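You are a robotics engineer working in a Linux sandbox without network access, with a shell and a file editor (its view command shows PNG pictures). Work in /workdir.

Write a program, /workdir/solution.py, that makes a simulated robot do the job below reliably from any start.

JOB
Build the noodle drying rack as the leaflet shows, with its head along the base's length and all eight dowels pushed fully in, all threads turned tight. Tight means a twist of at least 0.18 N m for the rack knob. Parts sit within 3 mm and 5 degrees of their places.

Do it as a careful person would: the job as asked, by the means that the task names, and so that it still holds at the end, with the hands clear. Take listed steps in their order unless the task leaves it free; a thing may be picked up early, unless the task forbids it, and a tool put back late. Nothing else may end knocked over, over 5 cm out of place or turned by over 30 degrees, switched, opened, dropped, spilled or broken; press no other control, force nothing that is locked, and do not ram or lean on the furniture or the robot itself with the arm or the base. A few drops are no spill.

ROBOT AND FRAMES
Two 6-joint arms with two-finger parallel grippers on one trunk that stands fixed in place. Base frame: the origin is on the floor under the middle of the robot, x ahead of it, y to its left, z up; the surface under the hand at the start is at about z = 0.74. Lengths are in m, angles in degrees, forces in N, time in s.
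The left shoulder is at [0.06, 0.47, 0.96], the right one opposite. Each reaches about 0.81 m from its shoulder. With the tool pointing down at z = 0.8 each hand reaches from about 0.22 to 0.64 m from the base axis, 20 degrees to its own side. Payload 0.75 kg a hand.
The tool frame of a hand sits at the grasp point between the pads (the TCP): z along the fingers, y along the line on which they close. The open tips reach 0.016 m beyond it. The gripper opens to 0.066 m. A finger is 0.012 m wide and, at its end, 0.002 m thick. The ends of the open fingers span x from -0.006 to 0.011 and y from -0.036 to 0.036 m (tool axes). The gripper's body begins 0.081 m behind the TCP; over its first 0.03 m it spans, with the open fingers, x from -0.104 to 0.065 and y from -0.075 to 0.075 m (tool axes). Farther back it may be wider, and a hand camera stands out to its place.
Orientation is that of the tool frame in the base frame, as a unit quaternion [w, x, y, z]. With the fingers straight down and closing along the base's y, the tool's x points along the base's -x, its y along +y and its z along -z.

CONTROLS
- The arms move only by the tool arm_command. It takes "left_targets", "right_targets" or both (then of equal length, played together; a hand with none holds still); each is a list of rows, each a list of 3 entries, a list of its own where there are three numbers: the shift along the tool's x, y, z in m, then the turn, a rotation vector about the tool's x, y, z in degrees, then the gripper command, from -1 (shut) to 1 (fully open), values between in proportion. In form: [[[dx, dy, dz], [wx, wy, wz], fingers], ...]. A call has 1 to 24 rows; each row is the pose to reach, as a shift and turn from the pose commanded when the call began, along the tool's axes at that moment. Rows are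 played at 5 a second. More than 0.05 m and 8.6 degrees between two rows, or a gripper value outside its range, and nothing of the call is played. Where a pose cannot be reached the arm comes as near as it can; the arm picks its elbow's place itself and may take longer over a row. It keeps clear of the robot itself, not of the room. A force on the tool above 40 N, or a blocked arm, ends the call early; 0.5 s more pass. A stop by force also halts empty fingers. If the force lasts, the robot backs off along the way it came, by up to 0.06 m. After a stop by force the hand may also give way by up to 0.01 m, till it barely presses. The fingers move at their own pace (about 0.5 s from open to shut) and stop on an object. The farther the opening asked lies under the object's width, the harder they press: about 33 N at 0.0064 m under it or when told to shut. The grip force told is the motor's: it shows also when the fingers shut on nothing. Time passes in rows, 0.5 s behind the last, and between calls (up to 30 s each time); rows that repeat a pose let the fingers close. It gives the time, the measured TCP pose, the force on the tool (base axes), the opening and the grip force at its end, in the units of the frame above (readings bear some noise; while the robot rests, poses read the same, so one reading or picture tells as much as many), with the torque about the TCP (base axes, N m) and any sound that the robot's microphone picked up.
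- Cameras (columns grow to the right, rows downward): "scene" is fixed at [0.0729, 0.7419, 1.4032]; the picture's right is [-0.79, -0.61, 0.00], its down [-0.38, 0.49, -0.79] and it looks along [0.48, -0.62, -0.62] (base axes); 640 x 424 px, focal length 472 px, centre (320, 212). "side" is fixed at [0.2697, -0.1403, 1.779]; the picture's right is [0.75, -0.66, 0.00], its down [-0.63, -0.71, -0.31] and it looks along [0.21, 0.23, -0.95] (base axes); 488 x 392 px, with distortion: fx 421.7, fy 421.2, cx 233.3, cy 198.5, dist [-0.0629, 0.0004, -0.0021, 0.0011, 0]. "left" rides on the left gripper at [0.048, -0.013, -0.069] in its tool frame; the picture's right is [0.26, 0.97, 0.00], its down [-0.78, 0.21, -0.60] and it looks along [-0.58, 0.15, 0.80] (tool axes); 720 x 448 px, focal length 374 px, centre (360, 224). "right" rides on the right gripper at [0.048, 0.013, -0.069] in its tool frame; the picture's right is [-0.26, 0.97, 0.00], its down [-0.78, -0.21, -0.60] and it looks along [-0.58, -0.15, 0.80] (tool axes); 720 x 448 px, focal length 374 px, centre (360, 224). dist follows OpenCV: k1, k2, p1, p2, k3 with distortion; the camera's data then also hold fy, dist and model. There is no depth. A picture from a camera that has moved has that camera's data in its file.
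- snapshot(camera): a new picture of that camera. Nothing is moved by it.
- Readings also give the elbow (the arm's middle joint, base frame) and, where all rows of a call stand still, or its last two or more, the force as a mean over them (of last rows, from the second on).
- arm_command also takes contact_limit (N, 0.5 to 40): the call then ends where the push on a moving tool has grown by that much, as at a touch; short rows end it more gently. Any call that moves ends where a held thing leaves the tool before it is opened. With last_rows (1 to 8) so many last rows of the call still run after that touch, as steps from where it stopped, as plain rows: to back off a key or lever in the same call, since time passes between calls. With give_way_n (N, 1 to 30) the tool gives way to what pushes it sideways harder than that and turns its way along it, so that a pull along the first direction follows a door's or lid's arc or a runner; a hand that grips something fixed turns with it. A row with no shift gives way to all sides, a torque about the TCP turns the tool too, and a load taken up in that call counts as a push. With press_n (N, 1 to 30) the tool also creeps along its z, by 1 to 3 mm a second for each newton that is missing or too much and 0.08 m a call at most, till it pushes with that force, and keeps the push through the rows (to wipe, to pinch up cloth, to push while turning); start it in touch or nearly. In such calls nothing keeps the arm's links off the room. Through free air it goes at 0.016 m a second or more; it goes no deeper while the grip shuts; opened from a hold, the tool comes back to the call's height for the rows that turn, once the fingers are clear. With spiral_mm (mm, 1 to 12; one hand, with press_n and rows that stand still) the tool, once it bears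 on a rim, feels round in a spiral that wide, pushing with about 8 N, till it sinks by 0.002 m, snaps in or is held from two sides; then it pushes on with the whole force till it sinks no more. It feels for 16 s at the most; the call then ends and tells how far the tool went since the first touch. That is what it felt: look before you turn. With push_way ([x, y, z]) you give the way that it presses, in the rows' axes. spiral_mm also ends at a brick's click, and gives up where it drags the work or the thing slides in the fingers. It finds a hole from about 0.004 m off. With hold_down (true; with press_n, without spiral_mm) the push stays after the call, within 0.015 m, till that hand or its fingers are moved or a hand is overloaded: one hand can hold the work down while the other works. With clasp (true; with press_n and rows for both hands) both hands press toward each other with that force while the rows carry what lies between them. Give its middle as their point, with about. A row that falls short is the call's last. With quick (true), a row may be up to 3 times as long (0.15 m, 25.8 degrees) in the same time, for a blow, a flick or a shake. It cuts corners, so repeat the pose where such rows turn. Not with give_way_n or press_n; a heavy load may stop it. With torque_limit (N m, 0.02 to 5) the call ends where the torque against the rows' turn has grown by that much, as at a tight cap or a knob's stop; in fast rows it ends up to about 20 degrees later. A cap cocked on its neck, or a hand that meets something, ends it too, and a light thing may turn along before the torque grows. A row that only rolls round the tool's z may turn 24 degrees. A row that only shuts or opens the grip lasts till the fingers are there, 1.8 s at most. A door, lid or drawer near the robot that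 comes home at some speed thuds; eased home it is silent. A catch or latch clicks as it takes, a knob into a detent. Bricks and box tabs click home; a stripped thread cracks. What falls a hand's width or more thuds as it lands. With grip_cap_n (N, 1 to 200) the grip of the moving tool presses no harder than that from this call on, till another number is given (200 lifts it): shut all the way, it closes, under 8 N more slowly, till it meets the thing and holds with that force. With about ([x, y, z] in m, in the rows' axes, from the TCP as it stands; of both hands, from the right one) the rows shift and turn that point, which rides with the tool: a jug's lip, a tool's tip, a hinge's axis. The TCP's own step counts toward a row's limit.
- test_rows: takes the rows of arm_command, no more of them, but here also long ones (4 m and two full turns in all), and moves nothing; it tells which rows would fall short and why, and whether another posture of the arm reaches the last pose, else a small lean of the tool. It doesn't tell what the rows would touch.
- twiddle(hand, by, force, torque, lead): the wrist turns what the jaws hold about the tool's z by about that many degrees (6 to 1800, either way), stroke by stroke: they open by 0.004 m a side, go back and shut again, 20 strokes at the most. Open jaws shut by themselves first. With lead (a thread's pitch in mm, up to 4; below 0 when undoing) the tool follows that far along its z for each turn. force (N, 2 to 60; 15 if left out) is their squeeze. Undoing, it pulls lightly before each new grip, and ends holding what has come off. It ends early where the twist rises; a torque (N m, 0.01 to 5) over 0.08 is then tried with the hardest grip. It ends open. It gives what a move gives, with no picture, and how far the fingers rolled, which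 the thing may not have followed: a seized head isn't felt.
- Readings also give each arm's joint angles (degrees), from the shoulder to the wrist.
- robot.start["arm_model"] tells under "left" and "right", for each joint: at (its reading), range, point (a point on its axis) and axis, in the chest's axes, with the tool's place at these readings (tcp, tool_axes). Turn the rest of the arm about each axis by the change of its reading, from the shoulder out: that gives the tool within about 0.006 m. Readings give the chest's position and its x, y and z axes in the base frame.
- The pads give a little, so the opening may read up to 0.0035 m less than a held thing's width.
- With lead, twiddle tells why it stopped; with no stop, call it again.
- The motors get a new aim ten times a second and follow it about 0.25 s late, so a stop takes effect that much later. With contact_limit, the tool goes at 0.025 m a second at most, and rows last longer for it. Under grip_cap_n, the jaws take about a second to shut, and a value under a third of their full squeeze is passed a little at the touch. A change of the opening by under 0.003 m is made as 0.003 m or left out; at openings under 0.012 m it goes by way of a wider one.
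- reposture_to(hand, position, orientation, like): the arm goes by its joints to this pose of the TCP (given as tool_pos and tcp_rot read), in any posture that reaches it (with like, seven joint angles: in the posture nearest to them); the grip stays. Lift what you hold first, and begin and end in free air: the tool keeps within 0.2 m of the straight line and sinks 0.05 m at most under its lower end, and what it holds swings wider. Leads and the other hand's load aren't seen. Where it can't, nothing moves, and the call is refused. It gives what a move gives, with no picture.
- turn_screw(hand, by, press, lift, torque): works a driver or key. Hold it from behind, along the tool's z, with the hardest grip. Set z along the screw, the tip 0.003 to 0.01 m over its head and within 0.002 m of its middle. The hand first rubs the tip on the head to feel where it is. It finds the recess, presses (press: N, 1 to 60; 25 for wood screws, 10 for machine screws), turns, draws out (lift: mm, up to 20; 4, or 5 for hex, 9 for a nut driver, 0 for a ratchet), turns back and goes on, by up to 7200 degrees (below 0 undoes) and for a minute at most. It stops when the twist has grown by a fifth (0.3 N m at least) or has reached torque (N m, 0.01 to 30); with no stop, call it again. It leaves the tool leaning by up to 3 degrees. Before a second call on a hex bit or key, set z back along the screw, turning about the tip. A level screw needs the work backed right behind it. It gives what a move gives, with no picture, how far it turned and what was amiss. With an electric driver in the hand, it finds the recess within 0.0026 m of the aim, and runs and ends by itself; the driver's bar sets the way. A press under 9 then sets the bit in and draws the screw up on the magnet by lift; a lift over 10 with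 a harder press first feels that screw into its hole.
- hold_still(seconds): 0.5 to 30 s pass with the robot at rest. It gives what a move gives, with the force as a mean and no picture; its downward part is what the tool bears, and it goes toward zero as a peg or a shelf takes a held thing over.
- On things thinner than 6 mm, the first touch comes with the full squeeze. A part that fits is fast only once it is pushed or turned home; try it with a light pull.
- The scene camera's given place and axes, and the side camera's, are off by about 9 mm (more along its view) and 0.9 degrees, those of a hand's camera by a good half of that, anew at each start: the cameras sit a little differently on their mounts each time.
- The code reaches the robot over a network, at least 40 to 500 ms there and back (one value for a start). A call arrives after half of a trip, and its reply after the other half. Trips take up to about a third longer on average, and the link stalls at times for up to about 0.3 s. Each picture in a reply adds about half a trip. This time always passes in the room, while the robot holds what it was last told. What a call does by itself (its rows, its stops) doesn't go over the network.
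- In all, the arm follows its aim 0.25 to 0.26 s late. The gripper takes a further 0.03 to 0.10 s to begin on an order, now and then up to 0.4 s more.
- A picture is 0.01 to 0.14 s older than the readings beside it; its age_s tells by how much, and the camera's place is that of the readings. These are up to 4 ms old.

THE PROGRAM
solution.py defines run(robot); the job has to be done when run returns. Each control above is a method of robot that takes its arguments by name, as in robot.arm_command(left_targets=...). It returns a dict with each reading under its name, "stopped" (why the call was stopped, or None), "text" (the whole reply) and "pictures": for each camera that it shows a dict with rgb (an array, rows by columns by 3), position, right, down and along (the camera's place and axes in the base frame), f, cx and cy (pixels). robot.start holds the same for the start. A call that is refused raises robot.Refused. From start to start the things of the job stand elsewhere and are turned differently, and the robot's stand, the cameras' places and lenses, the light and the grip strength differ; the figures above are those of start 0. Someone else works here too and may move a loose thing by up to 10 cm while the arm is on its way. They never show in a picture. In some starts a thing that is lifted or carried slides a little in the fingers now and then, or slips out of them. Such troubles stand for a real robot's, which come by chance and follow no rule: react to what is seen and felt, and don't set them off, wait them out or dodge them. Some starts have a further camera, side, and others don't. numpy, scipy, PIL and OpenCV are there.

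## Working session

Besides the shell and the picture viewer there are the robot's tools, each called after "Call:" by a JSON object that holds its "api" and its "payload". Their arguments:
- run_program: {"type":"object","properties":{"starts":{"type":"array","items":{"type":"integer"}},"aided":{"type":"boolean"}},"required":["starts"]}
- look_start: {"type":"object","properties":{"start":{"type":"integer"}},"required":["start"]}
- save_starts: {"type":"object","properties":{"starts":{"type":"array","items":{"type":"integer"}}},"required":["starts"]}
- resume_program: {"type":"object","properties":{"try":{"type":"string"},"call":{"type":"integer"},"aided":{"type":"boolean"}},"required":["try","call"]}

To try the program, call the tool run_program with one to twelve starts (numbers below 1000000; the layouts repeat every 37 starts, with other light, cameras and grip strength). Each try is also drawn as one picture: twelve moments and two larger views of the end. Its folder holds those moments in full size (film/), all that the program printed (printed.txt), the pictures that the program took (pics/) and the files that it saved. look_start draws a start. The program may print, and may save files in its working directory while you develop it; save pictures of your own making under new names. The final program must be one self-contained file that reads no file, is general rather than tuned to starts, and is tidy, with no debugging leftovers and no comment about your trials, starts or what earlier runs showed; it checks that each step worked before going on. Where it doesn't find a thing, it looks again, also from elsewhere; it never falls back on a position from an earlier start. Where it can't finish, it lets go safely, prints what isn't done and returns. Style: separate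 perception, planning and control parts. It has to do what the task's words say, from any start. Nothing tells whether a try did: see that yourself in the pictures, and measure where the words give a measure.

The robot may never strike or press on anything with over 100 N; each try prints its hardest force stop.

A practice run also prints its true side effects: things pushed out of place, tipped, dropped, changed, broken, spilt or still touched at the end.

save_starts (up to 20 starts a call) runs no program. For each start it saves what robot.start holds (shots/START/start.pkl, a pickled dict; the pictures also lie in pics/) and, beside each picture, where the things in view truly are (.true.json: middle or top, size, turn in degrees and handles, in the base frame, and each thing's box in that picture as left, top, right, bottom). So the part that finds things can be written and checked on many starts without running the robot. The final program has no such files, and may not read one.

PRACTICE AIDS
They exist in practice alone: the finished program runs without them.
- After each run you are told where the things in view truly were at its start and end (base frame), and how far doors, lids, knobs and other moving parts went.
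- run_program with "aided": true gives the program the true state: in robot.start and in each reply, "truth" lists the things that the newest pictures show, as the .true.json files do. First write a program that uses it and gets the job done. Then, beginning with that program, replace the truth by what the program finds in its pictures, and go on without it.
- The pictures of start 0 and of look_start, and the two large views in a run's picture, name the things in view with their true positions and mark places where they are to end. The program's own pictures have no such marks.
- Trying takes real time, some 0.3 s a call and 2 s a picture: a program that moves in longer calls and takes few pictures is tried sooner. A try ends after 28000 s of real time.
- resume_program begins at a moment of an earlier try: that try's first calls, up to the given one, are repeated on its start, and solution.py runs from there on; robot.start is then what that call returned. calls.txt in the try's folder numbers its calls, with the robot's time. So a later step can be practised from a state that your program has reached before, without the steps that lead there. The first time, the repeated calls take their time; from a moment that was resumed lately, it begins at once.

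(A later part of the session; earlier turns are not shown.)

```bash
cd /workdir/dev; cat src/a_geometry.py src/b_models.py
```

```text
"""Builds the noodle drying rack: post into base, head onto post, knob, eight dowels.

Lengths are in metres and angles in degrees; a pose is a 4 x 4 matrix in the robot's base frame.
The parts of the program: geometry, models, perception, planning, control and the job itself.
"""
from collections import namedtuple
from contextlib import suppress
from copy import copy
from itertools import product

import cv2
import numpy as np
from scipy.optimize import least_squares, linear_sum_assignment
from scipy.sparse.csgraph import dijkstra
from scipy.spatial import ConvexHull
from scipy.spatial.transform import Rotation

# ================================================================================ geometry

EX, EY, EZ = np.eye(3)
TABLE_Z = 0.74


class Trouble(Exception):
    """A step did not work out."""


class NoPlan(Trouble):
    """The arms cannot do what is asked with the things as they lie."""


def norm(v):
    return np.linalg.norm(v, axis=-1)


def unit(v):
    v = np.asarray(v, float)
    return v / np.maximum(norm(v), 1e-12)[..., None]


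def dot(a, b):
    return (a * b).sum(-1)


def wrap(angle, period=360.0):
    return (angle + period / 2) % period - period / 2


def grid(*axes):
    """All combinations of the values, one flat array for each axis."""
    return [a.ravel() for a in np.meshgrid(*axes, indexing='ij')]


def rot(vector):
    return Rotation.from_rotvec(np.array(vector, float), degrees=True).as_matrix()


def rotvec(matrix):
    return Rotation.from_matrix(np.array(matrix)).as_rotvec(degrees=True)


def spin(axis, degrees):
    """Rotation matrices about a coordinate axis (0, 1 or 2)."""
    c, s = np.cos(np.radians(degrees)), np.sin(np.radians(degrees))
    i, j = (axis + 1) % 3, (axis + 2) % 3
    R = np.zeros(np.shape(c) + (3, 3))
    R[..., axis, axis] = 1
    R[..., i, i], R[..., i, j], R[..., j, i], R[..., j, j] = c, -s, s, c
    return R


def pose(R=np.eye(3), p=(0, 0, 0)):
    R, p = np.asarray(R, float), np.asarray(p, float)
    T = np.zeros(np.broadcast_shapes(R.shape[:-2], p.shape[:-1]) + (4, 4))
    T[..., :3, :3], T[..., :3, 3], T[..., 3, 3] = R, p, 1
    return T


inv = np.linalg.inv


def apply(T, points):
    points = np.asarray(points, float)
    if points.ndim == 1:
        return T[..., :3, :3] @ points + T[..., :3, 3]
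    return points @ np.swapaxes(T[..., :3, :3], -1, -2) + T[..., None, :3, 3]


def shifted(T, by):
    return pose(T[..., :3, :3], T[..., :3, 3] + by)


def backed(tool, by):
    """A tool pose drawn back along the fingers."""
    return shifted(tool, -by * tool[..., :3, 2])


def nudged(T, x):
    """T shifted by x[:3] and turned about its own origin by x[3:], in its parent's axes."""
    return pose(rot(x[..., 3:]) @ T[..., :3, :3], T[..., :3, 3] + x[..., :3])


def difference(T, T0):
    """The x for which nudged(T0, x) is T."""
    turn = rotvec(T[..., :3, :3] @ np.swapaxes(T0[..., :3, :3], -1, -2))
    return np.concatenate([T[..., :3, 3] - T0[..., :3, 3], turn], -1)


def turns(axis, degrees):
    return pose(spin(axis, np.array(degrees, float)))


def nearest_turn(T, alike, reference):
    """Of the poses that look the same as T, the one that is turned most nearly like the reference."""
    return (T @ alike)[norm(difference(T @ alike, reference)[:, 3:]).argmin()]


def straightened(T):
    """T turned so that the axis that is nearest to upright stands upright."""
    up = T[:3, np.abs(T[2, :3]).argmax()]
    return nudged(T, np.r_[0, 0, 0, np.degrees(np.cross(up * np.sign(up[2]), EZ))])


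def level(x, y, z, yaw):
    return pose(spin(2, yaw), np.stack(np.broadcast_arrays(x, y, z), -1))


def bearing(v):
    return np.degrees(np.arctan2(v[..., 1], v[..., 0]))


def yaw_of(T):
    return bearing(T[..., :3, 0])


def angle_between(a, b):
    return np.degrees(np.arccos(np.clip(dot(unit(a), unit(b)), -1, 1)))


def hand_axes(heading, tilt, lean=0.0):
    """Tool axes with the camera facing `heading`, the fingers raised by `tilt` from straight
    down toward that heading, and the whole leant about the level line of the heading."""
    return spin(2, heading) @ spin(0, lean) @ spin(1, -np.asarray(tilt)) @ np.diag([-1.0, 1.0, -1.0])


# ================================================================================ models

PINE, WALNUT, RED, DARK, OTHER = range(5)
CORNER, TUBE, MOUTH = range(3)
SIGNS = np.array(list(product((-1, 1), repeat=3)))


def ring(axis, count):
    """Unit vectors around a coordinate axis."""
    return spin(np.abs(axis).argmax(), np.arange(count) * 360 / count) @ np.roll(np.abs(axis), 1)


class Shape:
    """A rigid thing: convex solids, and sample points on the edges that a camera can find.
    An edge sample holds its place, its direction, the normals of its two faces, the radius of
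    its rounding, its kind and its material."""

    def __init__(self, name, spacing=0.004, tolerance=0.0005):
        self.name, self.spacing, self.tolerance = name, spacing, tolerance
        self.solids, self.boxes, self.edges = [], [], np.zeros((0, 15))

    def solid(self, corners, material):
        corners = np.asarray(corners, float)
        self.solids.append((np.unique(ConvexHull(corners).equations.round(7), axis=0), material))
        self.boxes.append((corners.min(0), corners.max(0)))
        return self

    def add_edges(self, points, *fields):
        fields = [np.broadcast_to(field, points.shape) for field in fields]
        self.edges = np.vstack([self.edges, np.hstack([points] + fields)])

    def line(self, a, b, *fields):
        count = max(3, int(norm(b - a) / self.spacing))
        self.add_edges(a + np.outer((np.arange(count) + 0.5) / count, b - a), unit(b - a), *fields)

    def box(self, centre, size, material, rounding=0.0, hidden=()):
        """`hidden` lists the faces whose edges are left out."""
        centre, half = np.array(centre, float), np.array(size) / 2
        for k, a, b in product(range(3), (-1, 1), (-1, 1)):
            along, n1, n2 = np.roll(np.eye(3), -k, 0) * [[1], [a], [b]]
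            if all(max(n1 @ face, n2 @ face) < 0.5 for face in hidden):
                middle, reach = centre + (n1 + n2) * (half - rounding), along * (half - 0.0015)
                self.line(middle - reach, middle + reach, n1, n2, (rounding, CORNER, material))
        return self.solid(centre + SIGNS * half, material)

    def rod(self, centre, axis, length, radius, material, chamfer=0.0):
        """A round bar whose ends may be chamfered."""
        ends, N = np.array([-axis, axis]), ring(axis, int(18 + 1200 * radius))
        shoulders, faces = centre + ends * (length / 2 - chamfer), centre + ends * length / 2
        if material != OTHER:
            self.line(*shoulders, axis, axis, (radius, TUBE, material))
            for out, shoulder, face in zip(ends, shoulders, faces):
                slope = unit(N + out) if chamfer else out
                self.add_edges(shoulder + N * radius, np.cross(axis, N), N, slope, (0, CORNER, material))
                if chamfer:
                    self.add_edges(face + N * (radius - chamfer), np.cross(axis, N), slope, out, (0, CORNER, material))
        N = ring(axis, 12)
        return self.solid(np.vstack([*(shoulders[:, None] + radius * N), *(faces[:, None] + (radius - chamfer) * N)]),
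                          material)

    def tenon(self, root, end, side, material, chamfer=0.002):
        """A square peg along x with a chamfered end."""
        out, kind, corners = np.sign(end - root) * EX, (0, CORNER, material), []
        root, shoulder, end = root * EX, end * EX - chamfer * out, end * EX
        for n in ring(EX, 4):
            t, slope = np.cross(EX, n), unit(n + out)
            corners += [root + (n + t) * side / 2, shoulder + (n + t) * side / 2, end + (n + t) * (side / 2 - chamfer)]
            self.line(*corners[-3:-1], n, t, kind)
            self.line(corners[-2], corners[-2] - t * side, n, slope, kind)
            self.line(corners[-1], corners[-1] - t * (side - 2 * chamfer), slope, out, kind)
        return self.solid(corners, material)

    def bore(self, centre, axis, radius, material):
        N = ring(axis, 28)
        self.add_edges(centre + N * radius, np.cross(axis, N), axis, -N, (0, MOUTH, material))
        return self

    def mortise(self, centre, axis, side, material):
        for n in ring(axis, 4):
            middle, reach = centre + n * side / 2, np.cross(axis, n) * (side / 2 - 0.001)
            self.line(middle - reach, middle + reach, axis, -n, (0, MOUTH, material))
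        return self

    def cast(self, origin, rays):
        """How far each ray runs till it meets the shape, and the material that it meets."""
        nearest, met = np.full(len(rays), np.inf), np.full(len(rays), -1)
        for planes, material in self.solids:
            slope = rays @ planes[:, :3].T
            t = -(planes[:, :3] @ origin + planes[:, 3]) / np.where(slope == 0, 1e-12, slope)
            enter, leave = np.where(slope < 0, t, -np.inf).max(1), np.where(slope < 0, np.inf, t).min(1)
            hit = (0 < enter) & (enter < np.minimum(leave, nearest))
            nearest[hit], met[hit] = enter[hit], material
        return nearest, met

    def corners(self):
        return np.vstack([np.where(SIGNS > 0, high, low) for low, high in self.boxes])

    def balls(self):
        """Small spheres (x, y, z, radius) that fill the shape."""
        out = []
        for low, high in self.boxes:
            radius = (high - low).min() / 2
            axes = [np.linspace(a + radius, b - radius, int(np.ceil((b - a - 2 * radius) / 0.02 - 0.01)) + 1)
                    for a, b in zip(low, high)]
            out.append(np.column_stack(grid(*axes, [radius * 1.15])))
        return np.vstack(out)


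# Each part has its origin in its middle and its length along x; as it lies on the table, z is up.
HOLES_ALONG_HEAD = (-0.088, -0.036, 0.036, 0.088)
HEAD_HALF_WIDTH, HOLE_DEPTH = 0.026, 0.0228
DOWEL_HALF, DOWEL_RADIUS = 0.08, 0.006
DOWELS_ON_REST = pose(p=[(0, y, 0.013) for y in (-0.057, -0.019, 0.019, 0.057)])

BASE = Shape('base').box((0, 0, 0.0016), (0.2, 0.16, 0.0308), PINE).mortise(0.017 * EZ, EZ, 0.0228, PINE)
POST = Shape('post', 0.003).box((-0.008, 0, 0), (0.166, 0.03, 0.03), PINE, 0.002)
POST.tenon(-0.091, -0.117, 0.022, PINE).tenon(0.075, 0.104, 0.018, PINE)
POST.rod((0.11, 0, 0), EX, 0.014, 0.0025, OTHER)
HEAD = Shape('head').box((0, 0, 0), (0.212, 0.052, 0.03), WALNUT)
for face in (-1, 1):
    HEAD.mortise(face * 0.015 * EZ, face * EZ, 0.0184, WALNUT)
    for along in HOLES_ALONG_HEAD:
        HEAD.bore(along * EX + face * HEAD_HALF_WIDTH * EY, face * EY, 0.0061, WALNUT)
KNOB = Shape('knob', 0.002, 0.0013).rod((0, 0, 0.003), EZ, 0.02, 0.0175, RED, 0.0012)
KNOB.rod((0, 0, -0.0115), EZ, 0.003, 0.016, RED)
DOWEL = Shape('dowel').rod((0, 0, 0), EX, 2 * DOWEL_HALF, DOWEL_RADIUS, PINE, 0.0018)
REST = Shape('dowel rest').box((0, 0, -0.008), (0.12, 0.152, 0.006), WALNUT)
for face in (-1, 1):
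    REST.box((face * 0.054, 0, 0.0035), (0.012, 0.152, 0.017), WALNUT, hidden=[-EZ])
LEAFLET = Shape('leaflet')
for height in np.arange(0, 0.265, 0.038):
    LEAFLET.solid(np.array([(0.5 * height, -0.21, height), (0.2, 0.21, height + 0.038)])[
        (SIGNS > 0) * 1, range(3)], OTHER)

MIDDLE_HEIGHT = {BASE: 0.017, POST: 0.015, HEAD: 0.015, KNOB: 0.013, DOWEL: 0.006, REST: 0.011, LEAFLET: 0.0}
POST_ON_BASE = pose(spin(1, -90), (0, 0, 0.108))
HEAD_ON_POST = pose(spin(1, 90), (0.09, 0, 0))
KNOB_ON_HEAD = pose(p=(0, 0, 0.033))
THREAD_TRAVEL = 0.005
QUARTER_ROLLS, HALF_TURNS = turns(0, (0, 90, 180, 270)), turns(2, (0, 180))
ALL_TURNS, SMALL_ROLLS = turns(2, np.arange(0, 360, 20)), turns(0, (0, -9, 9, -18, 18, -27, 27))

FULL_GAP = 0.066
CAMERA_MOUNT = {'left': pose(rot([-31.161, -23.981, 72.430]), [0.0479, -0.0127, -0.0693]),
                'right': pose(rot([-25.673, -33.408, 100.795]), [0.0479, 0.0127, -0.0693])}


def finger_corners(gap, back):
    """The corners of both fingers' sections, so far back from the tips."""
    xs = (0.0088 + 0.204 * back, -0.001 - 0.363 * back)
    ys = (gap / 2 + 0.085 * back, gap / 2 + 0.002 + 0.428 * back)
    return np.array([[(x, side * y, 0.016 - back) for x in xs for y in ys] for side in (-1, 1)])


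def hand_shape(gap):
    """What a hand hides from a camera."""
    hand = Shape('hand').solid((-0.02, 0, -0.14) + SIGNS * (0.085, 0.075, 0.055), DARK)
    for corners in np.hstack([finger_corners(gap, 0), finger_corners(gap, 0.097)]):
        hand.solid(corners, DARK)
    return hand


def hand_balls(gap, side):
    """Spheres (x, y, z, radius) that cover a hand."""
    balls = [(0, 0, z, 0.04) for z in (-0.19, -0.16, -0.125)]
    balls += [(0, y, -0.102, 0.025) for y in (-0.058, -0.028, 0.028, 0.058)]
    balls += [(-0.045, 0, -0.115, 0.028), (-0.082, 0, -0.105, 0.03),
              (0.053, CAMERA_MOUNT[side][1, 3], -0.079, 0.025)]
    for back in (0.001, 0.009, 0.019, 0.031, 0.045, 0.062, 0.08):
        for corners in finger_corners(gap, back)[:, :3]:
            inward = unit(corners.mean(0) - corners)
            radius = 0.001 + 0.09 * back
            balls += [(*centre, radius) for centre in corners + inward * radius]
    return np.array(balls)


class Grip:
    """How a part may be gripped: its width between the pads, the opening for the approach and the
    turns that leave it the same. Each hold is given by the place along the part, the hand's
    heading and tilt, how far the tips reach past the part's axis, and a cost."""

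    def __init__(self, width, opening, alike, holds):
        along, heading, tilt, past, self.costs = np.transpose(holds)
        R = hand_axes(heading, tilt)
        pads = (0.003, 0, 0.016) - np.outer(past, EZ)
        self.holds = pose(R, np.outer(along, EX) - (R @ pads[..., None])[..., 0])
        self.width, self.opening, self.alike = width, opening, alike


GRIPS = {
    POST: Grip(0.03, 0.046, QUARTER_ROLLS, [
        (along, heading, tilt, 0.0105, 5 * along + heading / 180 + abs(tilt) / 75)
        for along, heading, tilt in product((0.005, 0.03), (0, 180), (0, -15, 15))]),
    HEAD: Grip(0.052, FULL_GAP, HALF_TURNS, [
        (0, 0, tilt, 0.01, (tilt - 15) ** 2 / 1500) for tilt in (-15, 0, 10, 20, 28)]),
    KNOB: Grip(0.035, 0.052, ALL_TURNS, [(0, 0, tilt, 0.007, tilt ** 2 / 3000) for tilt in (0, 15, 30, 38)]),
    DOWEL: Grip(0.012, 0.028, (HALF_TURNS[:, None] @ SMALL_ROLLS).reshape(-1, 4, 4), [
        (0.008, 0, 35, 0.0105, 0), (0.008, 0, 27, 0.0105, 0.5), (0.008, 0, 25, 0.0025, 1.5)])}
POST_AS_HANDLE = Grip(0.03, 0.056, QUARTER_ROLLS, [(-0.045, 0, -26, 0.0105, 0), (-0.03, 0, -18, 0.0105, 2)])


class Thing:
    """A shape at a pose; while an arm holds it, it rides with that arm's tool."""

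    def __init__(self, shape, T):
        self.shape, self.name = shape, shape.name
        self.holder, self.local = None, T

    @property
    def T(self):
        return self.local if self.holder is None else self.holder.tool() @ self.local

    @T.setter
    def T(self, T):
        self.local = T if self.holder is None else inv(self.holder.tool()) @ T

    def hand_over(self, holder):
        T = self.T
        self.holder = holder
        self.T = T


class Seat:
    """Where a part belongs on its parent. In the parent's frame: the part's pose, and the way it
    goes in. `depth` is how far it goes in; `alike` are the turns that fit just as well;
    `sides` are the arms that may fit it."""

    def __init__(self, name, shape, parent, local, way, depth, alike, stand_off, sides=('left', 'right')):
        self.name, self.shape, self.parent, self.local, self.local_way = name, shape, parent, local, way
        self.depth, self.alike, self.hover, self.sides = depth, alike, depth + stand_off, sides
        self.part, self.misses = None, 0

    @property
    def way(self):
        return self.parent.T[:3, :3] @ self.local_way

    def place(self, short=0.0):
        """The part's pose when it is so far short of home."""
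        return self.parent.T @ shifted(self.local, -short * self.local_way)

    def aim(self, short):
        """The same, set a little aside after each miss, and each time in another direction."""
        aside = rot(137.5 * self.misses * self.local_way) @ np.roll(self.local_way, 1)
        return shifted(self.place(short), self.parent.T[:3, :3] @ aside * 0.0013 * (self.misses > 1))

    def leading_end(self, short=0.0):
        """Where the end of the part that goes in first is then."""
        length = (self.shape.corners() @ self.local[:3, :3].T @ self.local_way).max()
        return self.place(short - length)[:3, 3]

    def offset(self, T):
        """How far a pose is short of home, and how far off the way in."""
        d = self.place()[:3, 3] - T[:3, 3]
        return d @ self.way, norm(d - (d @ self.way) * self.way)


def post_seat(base):
    return Seat('the post into the base', POST, base, POST_ON_BASE, -EZ, 0.026, QUARTER_ROLLS, 0.02)


def head_seat(post):
    return Seat('the head onto the post', HEAD, post, HEAD_ON_POST, -EX, 0.029, HALF_TURNS, 0.03)


def knob_seat(head):
    return Seat('the knob onto the stud', KNOB, head, KNOB_ON_HEAD, -EZ, 0.007, ALL_TURNS, 0.015)


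def dowel_seat(head, face, along):
    middle = (along, face * (HEAD_HALF_WIDTH - HOLE_DEPTH + DOWEL_HALF), 0)
    side = 'left' if face > 0 else 'right'
    return Seat(f'dowel {HOLES_ALONG_HEAD.index(along) + 1} into the {side} side', DOWEL, head,
                pose(spin(2, -90 * face), middle), -face * EY, HOLE_DEPTH, SMALL_ROLLS, 0.022, [side])


class World:
    """The arms and the things as last seen. Till all are found, the arms keep out of the space
    where they may be."""
    COUNTS = {BASE: 1, LEAFLET: 1, REST: 2, HEAD: 1, POST: 1, KNOB: 1, DOWEL: 8}
    LOW_THINGS, LEAFLET_ZONE = ((0.2, -1, 0), (1, 1, 0.8)), ((0.6, -0.4, 0), (1, 0.4, 1.02))

    def __init__(self, arms):
        self.arms, self.things, self.fitted, self.lost = arms, [], [], []

    def missing(self, shape):
        return self.COUNTS[shape] - sum(thing not in self.lost for thing in self.all(shape))

    def keep_out(self):
        return [self.LOW_THINGS] * any(map(self.missing, self.COUNTS)) + [self.LEAFLET_ZONE] * self.missing(LEAFLET)

    def other(self, arm):
        return self.arms[1 - self.arms.index(arm)]

    def all(self, *shapes):
        return [thing for thing in self.things if thing.shape in shapes]

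    def one(self, shape):
        return self.all(shape)[0]

    def loose(self, *shapes):
        return [thing for thing in self.all(*shapes) if thing not in self.fitted]

    def held(self, arm):
        return next((thing for thing in self.things if thing.holder is arm), None)

    def imagined(self, without=(), extra=()):
        world = copy(self)
        world.things = [thing for thing in self.things if thing not in without] + list(extra)
        world.keep_out = self.keep_out
        return world

    def scenery(self, without=()):
        return [(thing.shape, thing.T) for thing in self.things if thing not in (*without, *self.lost)]

    def move(self, thing, T):
        """Gives a thing a new pose; the rack's parts go together."""
        change = T @ inv(thing.T)
        for part in self.fitted if thing in self.fitted else [thing]:
            part.T = change @ part.T

    def lose(self, thing):
        """Notes that a thing is no longer where it was."""
        if thing.holder:
            thing.hand_over(None)
            thing.T = level(*thing.T[:2, 3], TABLE_Z + MIDDLE_HEIGHT[thing.shape], yaw_of(thing.T))
        self.lost += self.fitted if thing in self.fitted else [thing]

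    def place(self, shape, T):
        """Notes that a thing of this shape has been found."""
        lost = [thing for thing in self.all(shape) if thing in self.lost]
        if not lost:
            self.things.append(Thing(shape, T))
            return
        thing = min(lost, key=lambda thing: norm(thing.T[:3, 3] - T[:3, 3]))
        self.move(thing, nearest_turn(T, HALF_TURNS, thing.T) if shape is BASE else T)
        self.lost = [other for other in self.lost if other not in (self.fitted if thing in self.fitted else [thing])]
```

```bash
cd /workdir/dev; cat src/e_planning.py
```

```text
# ================================================================================ planning

class Kinematics:
    """A six-joint arm with a spherical wrist, measured from the robot's arm model."""
    USED = [0, 1, 3, 4, 5, 6]
    STRAIGHTEST_ELBOW = 19.0

    def __init__(self, start, side):
        model = start['arm_model'][side]
        chest = np.array(start['chest position'])
        points = np.array(model['point'])[self.USED] + chest
        upper = points[2] - points[1]
        self.shoulder = points[1]
        self.sense = np.sign(model['axis'][0][2])
        self.upper, self.fore = norm(upper), norm(points[4] - points[2])
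        self.hand = norm(np.array(model['tcp']) + chest - points[4])
        ahead = spin(2, self.sense * model['at'][0]) @ EX
        self.crank = np.degrees(np.arctan2(upper @ ahead, upper[2])) - model['at'][1]
        self.limits = np.array(model['range'], float)[self.USED]
        self.limits[2] = self.STRAIGHTEST_ELBOW, 150.0

    def chain(self, q):
        """The tool's pose, the elbow and the wrist."""
        q = np.moveaxis(np.asarray(q, float), -1, 0)
        waist = spin(2, self.sense * q[0])
        elbow = self.shoulder + self.upper * (waist @ spin(1, q[1] + self.crank))[..., 2]
        R = waist @ spin(1, q[1] + q[2])
        wrist = elbow + self.fore * R[..., 2]
        R = R @ spin(2, self.sense * q[3]) @ spin(1, q[4]) @ spin(2, self.sense * q[5])
        return pose(R, wrist + self.hand * R[..., 2]), elbow, wrist

    def forward(self, q):
        return self.chain(q)[0]

    def inverse(self, T, near=np.zeros(6)):
        """Joint angles for tool poses, with the wrist turned as `near` has it. For a pose that
        is too far the arm is stretched straight, which lies outside the limits."""
        w = T[..., :3, 3] - self.hand * T[..., :3, 2] - self.shoulder
        cosine = np.clip((dot(w, w) - self.upper ** 2 - self.fore ** 2) / (2 * self.upper * self.fore), -1, 1)
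        bend = np.arccos(cosine)
        lift = np.arctan2(norm(w[..., :2]), w[..., 2]) - np.arctan2(
            self.fore * np.sin(bend), self.upper + self.fore * cosine)
        M = np.swapaxes(spin(2, bearing(w)) @ spin(1, np.degrees(lift + bend)), -1, -2) @ T[..., :3, :3]
        twist = wrap(self.sense * bearing(M[..., :2, 2]) - near[3])
        flip = np.abs(twist) > 90
        roll = self.sense * bearing(M[..., 2, :2] * [-1, 1]) + 180 * flip
        return np.stack([self.sense * bearing(w), np.degrees(lift) - self.crank, np.degrees(bend) + self.crank,
                         near[3] + wrap(twist, 180), angle_between(M[..., 2], EZ) * np.where(flip, -1, 1),
                         near[5] + wrap(roll - near[5])], -1)

    def room(self, q):
        """Degrees left to the nearest joint limit."""
        return np.minimum(q - self.limits[:, 0], self.limits[:, 1] - q).min(-1)

    def strain(self, q):
        """A cost that grows toward a stretched elbow, a straight wrist and the joint limits."""
        room = self.room(q)
        short = [(50 - q[..., 2]) / 15, (22 - np.abs(q[..., 4])) / 10, (15 - room) / 10,
                 (np.abs(q[..., 3]) - 60) / 20, (np.abs(q[..., 5]) - 110) / 50]
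        return np.where(room > 2, (np.maximum(short, 0) ** 2).sum(0), np.inf)

    def jacobian(self, q):
        """The TCP's shift and turn (six columns) for a degree of each joint (six rows)."""
        return difference(self.forward(q + 0.01 * np.eye(6)), self.forward(q)) / 0.01

    def overhang(self, q):
        """A measure of the weight that the shoulder bears."""
        T, elbow, wrist = self.chain(q)
        out = spin(2, self.sense * q[0]) @ EX
        return (0.85 * elbow + 0.95 * wrist + 0.45 * T[:3, 3] - 2.25 * self.shoulder) @ out

    def balls(self, q, carried):
        """The centres and radii of spheres that cover the arm and the spheres that its tool carries."""
        T, elbow, wrist = self.chain(q)
        links = [self.shoulder + (elbow - self.shoulder) * s for s in (0.6, 0.8, 1)]
        links += [elbow + (wrist - elbow) * s for s in (0.17, 0.34, 0.51, 0.68, 0.85)]
        radii = np.r_[[0.065] * 3, [0.045] * 5, carried[:, 3]]
        return np.concatenate([np.stack(links, -2), apply(T, carried[:, :3])], -2), radii


DECK = ((-0.5, -0.7, 0.0), (0.19, 0.7, 0.85))
PILLAR = ((-0.5, -0.2, 0.0), (0.0, 0.2, 2.0))
SIDE_BOUNDS = [((-1, 0.73, 0), (2, 2, 2)), ((-1, -2, 0), (2, -0.73, 2))]


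class Clearance:
    """Tells for joint angles how far an arm, with its load, stays from everything else."""
    FAR = 0.045

    def __init__(self, arm, world, gap=None, loaded=True, alone=False):
        self.kin = arm.kin
        self.carried = self.cover(arm, world, gap, loaded)
        boxes = [(np.eye(4), box) for box in (DECK, PILLAR, *SIDE_BOUNDS, *world.keep_out())]
        boxes += [(inv(thing.T), box) for thing in world.things if thing.holder is None for box in thing.shape.boxes]
        self.frames = np.array([frame for frame, _ in boxes])
        corners = np.array([box for _, box in boxes], float)
        self.centres, self.halves = corners.mean(1), (corners[:, 1] - corners[:, 0]) / 2
        outlines = apply(inv(self.frames), self.centres[:, None] + SIGNS * self.halves[:, None])
        self.lows, self.highs = outlines.min(1), outlines.max(1)
        other = world.other(arm)
        self.other = None if alone else other.kin.balls(other.joints(), self.cover(other, world, None, True))

    @staticmethod
    def cover(arm, world, gap, loaded):
        balls = [hand_balls(arm.gap() if gap is None else gap, arm.side)]
        for thing in world.things:
            if loaded and thing.holder is arm:
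                load = thing.shape.balls()
                balls.append(np.c_[apply(thing.local, load[:, :3]), load[:, 3]])
        return np.vstack(balls)

    def lowest(self, q):
        centres, radii = self.kin.balls(np.array(q), self.carried)
        return (centres[..., 2] - radii).min()

    def __call__(self, q, floor=TABLE_Z):
        centres, radii = self.kin.balls(np.atleast_2d(q), self.carried)
        free = np.minimum(centres[..., 2] - floor - radii, self.FAR)
        reach = radii[:, None] + self.FAR
        near = ((centres.min(0) - reach < self.highs[:, None]) & (centres.max(0) + reach > self.lows[:, None])).all(-1)
        for k in np.flatnonzero(near.any(1)):
            beyond = np.abs(apply(self.frames[k], centres[:, near[k]]) - self.centres[k]) - self.halves[k]
            apart = norm(np.maximum(beyond, 0)) + np.minimum(beyond.max(-1), 0)
            free[:, near[k]] = np.minimum(free[:, near[k]], apart - radii[near[k]])
        if self.other is not None:
            points, (others, sizes) = centres.reshape(-1, 3), self.other
            squared = dot(points, points)[:, None] - 2 * points @ others.T + dot(others, others)
            apart = (np.sqrt(np.maximum(squared, 0)) - sizes).min(1) - 0.012
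            free = np.minimum(free, apart.reshape(free.shape) - radii)
        return free.min(-1)


def rate(arm, poses, clearance=None, least=0.002, wanted=0.01):
    """A cost for each tool pose; infinite where the arm cannot take it or would touch something."""
    q = arm.kin.inverse(poses.reshape(-1, 4, 4))
    cost = arm.kin.strain(q - arm.offsets)
    usable = np.flatnonzero(np.isfinite(cost)) if clearance else []
    for i in range(0, len(usable), 200):
        k = usable[i:i + 200]
        free = clearance(q[k])
        cost[k] += np.where(free < least, np.inf, 2 * np.maximum(wanted - free, 0) / (wanted - least))
    return cost.reshape(poses.shape[:-2])


SWEEP_PER_DEGREE = np.radians([0.75, 0.75, 0.5, 0.22, 0.28, 0.13])


def ways_out(arm, q):
    """Postures in which the tool has been drawn back, raised, or both."""
    tool = arm.kin.forward(q)
    behind = unit(tool[:3, 2] * (1, 1, 0) - tool[:3, 0] * (1, 1, 0))
    back, up = grid((0, 0.05, 0.11), (0, 0.05, 0.11, 0.2))
    return arm.kin.inverse(shifted(tool, np.outer(up, EZ) - np.outer(back, behind))[1:], q)


def plan_route(arm, clearance, goal):
    """Corner postures of a free way to the goal, found in a lazily checked road map. It stays
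    above the height of loose things, since they may have been moved."""
    start, wanted = arm.joints(), 0.025
    floor = np.clip(clearance.lowest([start, goal]) - 0.012, TABLE_Z, TABLE_Z + 0.03)
    ends = clearance([start, goal], floor) - 0.003

    def free(q):
        near_ends = [end + 0.08 * norm((q - at) * SWEEP_PER_DEGREE) for end, at in zip(ends, (start, goal))]
        return clearance(q, floor) > np.minimum(np.minimum(*near_ends), wanted)

    def passable(a, b):
        return free(np.linspace(a, b, int(norm((b - a) * SWEEP_PER_DEGREE) / 0.012) + 2)).all()

    if passable(start, goal):
        return [goal]
    random = np.random.default_rng(0)
    exits = np.vstack([ways_out(arm, start), ways_out(arm, goal), park_posture(arm)])
    for count, wanted in ((30, wanted), (200, wanted), (300, wanted / 2)):
        between = start + (goal - start) * np.clip(random.uniform(-0.3, 1.3, (count, 1)), 0, 1)
        nodes = np.vstack([exits, between + random.uniform(0.1, 1.2, (count, 1)) * random.normal(
            (0, -12, 0, 0, 0, 0), (18, 15, 20, 15, 20, 15), (count, 6))])
        nodes = np.vstack([start, goal, nodes[(arm.kin.room(nodes - arm.offsets) > 3) & free(nodes)]])
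        lengths = norm((nodes[:, None] - nodes) * SWEEP_PER_DEGREE) + 0.05
        checked = set()
        for _ in range(100 + count):
            before = dijkstra(lengths, indices=1, return_predecessors=True)[1]
            if before[0] < 0:
                break
            way = [0]
            while way[-1] != 1:
                way.append(before[way[-1]])
            for a, b in zip(way, way[1:]):
                if (a, b) not in checked and not passable(nodes[a], nodes[b]):
                    lengths[[node for node in (a, b) if node > 1]] += 0.03
                    lengths[a, b] = lengths[b, a] = np.inf
                    break
                checked.add((a, b))
            else:
                return list(nodes[way[1:]])
    raise NoPlan(f'the {arm.side} arm finds no free way')


def park_posture(arm):
    return np.array([arm.kin.sense * np.sign(arm.kin.shoulder[1]) * 8, -25, 105, 0, 85, 0])


def view_poses(arm, centre, heading, dip, distance, angle, lean):
    """Tool poses from which the hand's camera sees a point, `angle` off the fingers' direction."""
    R = hand_axes(heading, 90 - dip - angle, lean)
    sight = unit(spin(1, -angle) @ EZ - 8 * arm.mount[1, 3] * EY)
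    offset = sight * np.asarray(distance)[..., None] + arm.mount[:3, 3]
    return pose(R, centre - (R @ offset[..., None])[..., 0])


def plan_overviews(arm, world, centre, count, taken=()):
    """Postures that look at a point of the table and differ, as much as they can, from one
    another and from those already taken."""
    poses = view_poses(arm, centre, *grid(np.arange(-100, 101, 20), (40, 55, 70, 85), (0.3, 0.35, 0.4),
                                          (24, 30), (-25, 0, 25)))
    q = arm.kin.inverse(poses[rate(arm, poses, Clearance(arm, world, FULL_GAP), 0.03, 0.04) < 1.5])
    if not len(q):
        return []

    def apart(others):
        return norm((q - np.array(others)[:, None]) / (0.5, 0.7, 1, 1, 1, 2))

    chosen = [] if len(taken) else [q[apart(q).mean(0).argmin()]]
    while len(chosen) < count:
        chosen.append(q[apart([*taken, *chosen]).min(0).argmax()])
    order = [arm.joints()]
    while chosen:
        order.append(chosen.pop(norm((np.array(chosen) - order[-1]) * SWEEP_PER_DEGREE).argmin()))
    return order[1:]


def plan_close_view(arm, world, centre, subjects, across, distance=0.18):
    """A posture from which the hand's camera sees much of the subjects around a point, looking as
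    squarely as it can across the given directions. Also gives its line of sight."""
    poses = view_poses(arm, centre, *grid(np.arange(-135, 136, 15), (15, 25, 35, 50, 65, 80),
                                          distance * np.array([1, 1.25, 1.6]), (22,), (-20, 0, 20)))
    cameras, q = poses @ arm.mount, arm.kin.inverse(poses)
    sights = centre - cameras[:, :3, 3]
    cost = (rate(arm, poses) + 3 * ((unit(sights) @ np.transpose(across)) ** 2).sum(1) + 2 * norm(sights) / distance
            + 1.5 * norm((q - arm.joints()) * SWEEP_PER_DEGREE))
    order = np.argsort(cost)[:np.isfinite(cost).sum()]
    clearance, fingers, marks = Clearance(arm, world, FULL_GAP), hand_shape(FULL_GAP), []
    for subject in subjects:
        points = apply(subject.T, subject.shape.edges[:, :3])
        points = points[norm(points - centre) < 0.1]
        near = [thing for thing in world.things if norm(thing.T[:3, 3] - centre) < 0.25 and thing is not subject]
        marks.append((points[::1 + len(points) // 30], [(t.shape, t.T) for t in near] + world.other(arm).hand()))
    rated = [(np.inf, 0)]
    for i in order:
        if cost[i] > min(rated)[0] - 1 and len(rated) > 5:
            break
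        free, eye = clearance(q[i])[0], cameras[i, :3, 3]
        if free > 0.015:
            total = cost[i] + max(0.04 - free, 0) / 0.025
            for points, scene in marks:
                local = apply(inv(cameras[i]), points)
                reached = cast(scene + [(fingers, poses[i])], eye, unit(points - eye))[0]
                shown = (np.abs(local[:, :2]) < local[:, 2:] * (0.9, 0.56)).all(1) & (reached > norm(points - eye))
                total += 7 * (1 - shown.mean()) ** 2
            rated.append((total, i))
    for _, i in sorted(rated[1:])[:5]:
        with suppress(NoPlan):
            plan_route(arm, clearance, q[i])
            return q[i], unit(sights[i])
    raise NoPlan(f'the {arm.side} hand finds no place to look from')


STAND_OFF, LIFT = 0.08, 0.06 * EZ
Grasp = namedtuple('Grasp', 'cost arm thing turn hold')


def hold_costs(arm, grip, poses, away, world=None):
    """The cost of each hold (last axis) on a part at each of the poses: for coming with open
    fingers, for holding it there and for taking it `away`. Without a world, only reach counts."""
    tools = poses[..., None, :, :] @ grip.holds
    near, far = world and Clearance(arm, world, grip.opening, False, True), world and Clearance(
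        arm, world, FULL_GAP, False, True)
    return (rate(arm, tools, near, 0.001, 0.006) + 0.3 * rate(arm, backed(tools, STAND_OFF), far, 0.008, 0.02)
            + 0.5 * rate(arm, shifted(tools, away)))


def pick_costs(arm, thing, world):
    """The cost of each of a thing's turns (rows) with each hold (columns)."""
    grip = GRIPS[thing.shape]
    rolled = angle_between(grip.alike[:, :3, 2], EZ) / 40 if thing.shape is DOWEL else np.zeros(len(grip.alike))
    return hold_costs(arm, grip, thing.T @ grip.alike, LIFT, world) + grip.costs + rolled[:, None] ** 2


def seating_costs(arm, seat, world=None):
    """The cost of each hold for bringing a part into a seat."""
    costs = hold_costs(arm, GRIPS[seat.shape], seat.place() @ seat.alike, -seat.hover * seat.way, world).min(0)
    return costs + (0 if arm.side in seat.sides else np.inf)


def plan_grasp(world, thing, seat):
    """The best arm and hold for bringing a thing to a seat."""
    grasps, grip = [], GRIPS[thing.shape]
    for arm in world.arms:
        cost = pick_costs(arm, thing, world) + seating_costs(arm, seat, world)
        i, j = np.unravel_index(cost.argmin(), cost.shape)
        grasps.append(Grasp(cost[i, j], arm, thing, grip.alike[i], grip.holds[j]))
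    best = min(grasps, key=lambda grasp: grasp.cost)
    if best.cost == np.inf:
        raise NoPlan(f'no arm can both take the {thing.name} and fit it')
    return best


def plan_dowels(world, seats):
    """Shares out the loose dowels among seats that are filled in this order: each fitted dowel
    stands in the way of later picks. Gives the whole cost and the dowel for the first seat."""
    dowels, costs = world.loose(DOWEL), []
    for i, seat in enumerate(seats):
        then = world.imagined(extra=[Thing(DOWEL, earlier.place()) for earlier in seats[:i]])
        own, other = sorted(world.arms, key=lambda arm: arm.side not in seat.sides)
        direct = [pick_costs(own, dowel, then).min() for dowel in dowels]
        costs.append([cost if cost < 15 else min(15 + pick_costs(other, dowel, then).min(), 100)
                      for cost, dowel in zip(direct, dowels)])
    rows, columns = linear_sum_assignment(costs)
    return np.array(costs)[rows, columns].sum(), dowels[columns[0]]


def plan_turn(world, thing, seat):
    """The turn in its seat that suits the arm best for a thing as it is held."""
    arm, tools = thing.holder, seat.place() @ seat.alike @ inv(thing.local)
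    clearance = Clearance(arm, world, GRIPS[thing.shape].opening, False, True)
    cost = rate(arm, np.array([tools, backed(tools, 0.05), shifted(tools, -seat.hover * seat.way)]),
                clearance, 0.0, 0.006).sum(0)
    if thing.shape is DOWEL:
        cost += (np.abs(tools[:, 2, 1]) / 0.3) ** 2
    if cost.min() == np.inf or arm.side not in seat.sides:
        raise NoPlan(f'the {thing.name} cannot be fitted as it is held')
    return seat.alike[cost.argmin()]


def gaps(shape, poses, things):
    """How far a shape at each pose (rows) stays from each thing (columns)."""
    low, high = np.min(shape.boxes, (0, 1)), np.max(shape.boxes, (0, 1))
    out = np.full((len(poses), len(things)), np.inf)
    for j, thing in enumerate(things):
        balls = thing.shape.balls()
        centres = apply(thing.T, balls[:, :3])
        low_lying = centres[:, 2] < TABLE_Z + 0.06
        if low_lying.any():
            local = apply(inv(poses), centres[low_lying])[..., :2]
            beyond = np.maximum(np.maximum(low[:2] - local, local - high[:2]), 0)
            out[:, j] = (norm(beyond) - balls[low_lying, 3]).min(1)
    return out


TABLE_FRONT = 0.265


def overhangs(shape, poses, by=0.0):
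    return apply(poses, shape.corners())[..., 0].min(-1) < TABLE_FRONT - by


def plan_spot(world, thing, seat=None, reserved=()):
    """A grasp on a thing and a free spot for it on the table, from which it can be taken to its
    seat. `reserved` are things that stand for space to be kept free. A thing that is held
    keeps its hold."""
    shape, grip = thing.shape, GRIPS[thing.shape]
    x, y, yaw = grid(np.arange(0.3, 0.62, 0.025), np.arange(-0.48, 0.49, 0.03),
                     {KNOB: [0], POST: np.arange(0, 360, 30)}.get(shape, np.arange(0, 180, 30)))
    spots = level(x, y, TABLE_Z + MIDDLE_HEIGHT[shape], yaw)
    around = world.imagined([thing])
    room = gaps(shape, spots, around.things + list(reserved)).min(1)
    usable = (room > 0.02) & ~overhangs(shape, spots)
    spots, room = spots[usable], room[usable]
    upright = grip.alike[grip.alike[:, 2, 2] > 0.999]
    reach = {arm: hold_costs(arm, grip, spots[:, None] @ upright, LIFT) for arm in world.arms}
    onward = np.maximum(0.06 - room, 0) / 0.02 + norm(spots[:, :2, 3] - thing.T[:2, 3])
    if seat:
        onward += np.min([(reach[arm].min(1) + grip.costs + seating_costs(arm, seat)).min(1) for arm in world.arms], 0)
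    options = []
    for arm in [thing.holder] if thing.holder else world.arms:
        if thing.holder:
            picking, choices = np.zeros((1, 1)), inv(thing.local)[None]
            placing = rate(arm, spots[:, None, None] @ upright[:, None] @ choices)
        else:
            picking, choices, placing = pick_costs(arm, thing, world), grip.holds, reach[arm]
        cost = onward[:, None, None] + placing + picking.min(0)
        for i, k, j in zip(*np.unravel_index(np.argsort(cost, None)[:200], cost.shape)):
            options.append((Grasp(cost[i, k, j], arm, thing, grip.alike[picking[:, j].argmin()], choices[j]),
                            spots[i] @ upright[k]))
    clearances = {arm: Clearance(arm, around, grip.opening, False, True) for arm in world.arms}
    for grasp, spot in sorted(options, key=lambda option: option[0].cost):
        tool = spot @ grasp.hold
        if np.isfinite(grasp.cost + rate(grasp.arm, np.array([tool, backed(tool, STAND_OFF)]),
                                         clearances[grasp.arm], 0.001).sum()):
            return grasp, spot
    raise NoPlan(f'there is no free spot for the {thing.name}')


def over_knob(arm, head, tilt=0.0):
    """The tool pointing down round the knob, its tips just clear of the head, its roll at zero."""
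    tips = apply(head, 0.021 * EZ)
    return backed(pose(hand_axes(bearing(tips - arm.kin.shoulder), tilt), tips), 0.016)


def before_knob(arm, head):
    return backed(over_knob(arm, head, 12), 0.045)


def twisting_cost(arm, head, margin=0.0):
    tool = over_knob(arm, head)
    return rate(arm, shifted(tool, margin * unit(tool[..., :3, 3] - arm.kin.shoulder)))


BACKING_OPENING = 0.026
BACKING_TILTS, BACKING_LEANS = grid((38, 31), (0, -10, 10))


def backing_poses(seat):
    """Tool poses that set the fingertips on the head on either side of the hole opposite a seat."""
    R = hand_axes(0, BACKING_TILTS, BACKING_LEANS)
    opposite = seat.place() @ pose(spin(2, 180), (DOWEL_HALF - HOLE_DEPTH + 2 * HEAD_HALF_WIDTH, 0, 0))
    return opposite[..., None, :, :] @ pose(R, -R @ (-0.004, 0, 0.016))


def plan_backing(world, arm, seat):
    """Which of the backing poses suits the arm best."""
    poses = shifted(backing_poses(seat), 0.004 * seat.way)
    clearance = Clearance(arm, world, BACKING_OPENING)
    cost = rate(arm, np.array([poses, backed(poses, 0.04)]), clearance, -0.002, 0.003).sum(0)
    cost += np.abs(BACKING_LEANS) / 30 + (38 - BACKING_TILTS) / 20
    if cost.min() == np.inf:
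        raise NoPlan(f'the {arm.side} hand cannot hold the head against the push')
    return cost.argmin()


def station_costs(world, stations):
    """How hard it is for the arms to build the rest of the rack with the base at each pose."""
    head = Thing(HEAD, stations @ POST_ON_BASE @ HEAD_ON_POST)
    cost = 1.5 * np.min([twisting_cost(arm, head.T, 0.008) for arm in world.arms], 0)
    for part in world.loose(HEAD):
        cost += np.min([(hold_costs(arm, GRIPS[HEAD], head.T[:, None] @ HALF_TURNS, 0.06 * EZ).min(1)
                         + np.minimum(pick_costs(arm, part, world).min(0), 3)).min(1) for arm in world.arms], 0)
    for (face, arm), along in product(zip((1, -1), world.arms), HOLES_ALONG_HEAD[::3]):
        seat = dowel_seat(head, face, along)
        tools = np.array([seat.place(), seat.place(seat.hover + 0.03)]) @ GRIPS[DOWEL].holds[0]
        cost += 0.3 * rate(arm, tools).sum(0) + 0.5 * rate(world.other(arm), backing_poses(seat)).min(1)
    return np.where(overhangs(BASE, stations, 0.025), np.inf, cost)


def finished_rack(base):
    head = Thing(HEAD, base @ POST_ON_BASE @ HEAD_ON_POST)
    return [Thing(BASE, base), Thing(POST, base @ POST_ON_BASE), head] + [
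        Thing(DOWEL, dowel_seat(head, face, along).place()) for face, along in product((1, -1), HOLES_ALONG_HEAD)]


def slides(start, goal):
    """Ways for the base over the table: it turns all along, late or early."""
    s = np.linspace(0, 1, 17)
    shift, turn = goal[:3, 3] - start[:3, 3], wrap(yaw_of(goal) - yaw_of(start), 180)
    for whole in [turn] + [turn - 180 * np.sign(turn)] * bool(abs(turn) > 60):
        for moved, turned in ((s, s), (1 - (1 - s) ** 2, s ** 2), (1 - (1 - s) ** 4, s ** 4), (s ** 2, 1 - (1 - s) ** 2)):
            yield level(*(start[:3, 3] + np.outer(moved, shift)).T, yaw_of(start) + whole * turned)


def plan_slide(world, way):
    """The grasp on the standing post that takes the base farthest along a way, and that part of it."""
    grip, post = POST_AS_HANDLE, world.one(POST)
    posts, best = way @ POST_ON_BASE, (np.inf, None, 0)
    for arm in world.arms:
        tools = posts[:, None, None] @ grip.alike[:, None] @ grip.holds
        around = Clearance(arm, world.imagined(world.fitted), grip.opening, False, True)
        along = rate(arm, tools, around, 0.008, 0.02)
        bends = arm.kin.inverse(tools)
        along[1:][np.abs(np.diff(bends, axis=0)).max(-1) > 40] = np.inf
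        cost = (hold_costs(arm, grip, post.T @ grip.alike, 0 * EZ, world) + grip.costs + np.maximum.accumulate(along)
                + 0.3 * rate(arm, backed(tools, 0.06)) + 12 * np.linspace(1, 0, len(way))[:, None, None])
        cost[:-1] += 1
        k, i, j = np.unravel_index(cost.argmin(), cost.shape)
        if cost[k, i, j] < best[0] and k > 0:
            best = cost[k, i, j], Grasp(cost[k, i, j], arm, post, grip.alike[i], grip.holds[j]), k
    return best[1], way[:best[2] + 1]


def plan_station(world, reluctance):
    """A way for the base to a pose where the arms can finish the rack, and the parts that lie in
    that way. The way is None if a move would not gain more than the reluctance."""
    base = world.one(BASE)
    x, y, yaw = grid(np.arange(0.35, 0.47, 0.01), np.arange(-0.14, 0.141, 0.014), np.arange(-45, 46, 9))
    here = level(*base.T[:3, 3], yaw_of(base.T))
    stations = np.concatenate([here[None], level(x, y, here[2, 3], yaw)])
    movable, fixed = world.loose(HEAD, KNOB), world.loose(DOWEL, REST, LEAFLET)
    allowed = np.minimum(gaps(BASE, here[None], fixed)[0] - 0.004, 0.012)
    reached = np.array([min(pick_costs(arm, part, world).min() for arm in world.arms) < np.inf for part in movable])
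    margins, tolls = np.where(reached, 0.022, 0.0), np.where(reached, 0.6, 3.0)

    def crowding(poses):
        room = gaps(BASE, poses, fixed)
        return np.where((room < allowed).any(1), np.inf, np.maximum(0.03 - room.min(1), 0) / 0.02)

    def hindering(poses):
        return gaps(BASE, poses, movable) < margins

    costs = station_costs(world, stations) + crowding(stations)
    costs[1:] += np.where(overhangs(BASE, stations[1:]), np.inf, reluctance + np.abs(wrap(yaw - yaw_of(here), 180)) / 90)
    bound = costs + np.r_[0, hindering(stations[1:]) @ tolls]
    best = np.inf, None, []
    for i in np.argsort(bound)[:40]:
        if bound[i] >= best[0] - 0.2:
            break
        built = world.imagined(world.fitted + movable, finished_rack(stations[i]))
        cost = costs[i] + sum(0.3 * min(15, *(pick_costs(arm, dowel, built).min() for arm in world.arms))
                              for dowel in sorted(world.loose(DOWEL), key=lambda d: norm(d.T[:3, 3] - stations[i, :3, 3]))[:2])
        if i == 0:
            best = min(best, (cost, None, []), key=lambda option: option[0])
            continue
        for way in sorted(slides(here, stations[i]), key=lambda way: crowding(way).max())[:2]:
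            hits = hindering(way[1:]).any(0)
            in_the_way = [part for part, hit in zip(movable, hits) if hit]
            total = cost + 0.5 * crowding(way).max() + hits @ tolls
            grasp = total < best[0] and plan_slide(world.imagined(in_the_way), way)[0]
            if grasp and total + 0.2 * grasp.cost < best[0]:
                best = total + 0.2 * grasp.cost, way, in_the_way
    if best[0] == np.inf:
        raise NoPlan('there is no place for the base where the arms can finish the rack')
    return best[1:]
```

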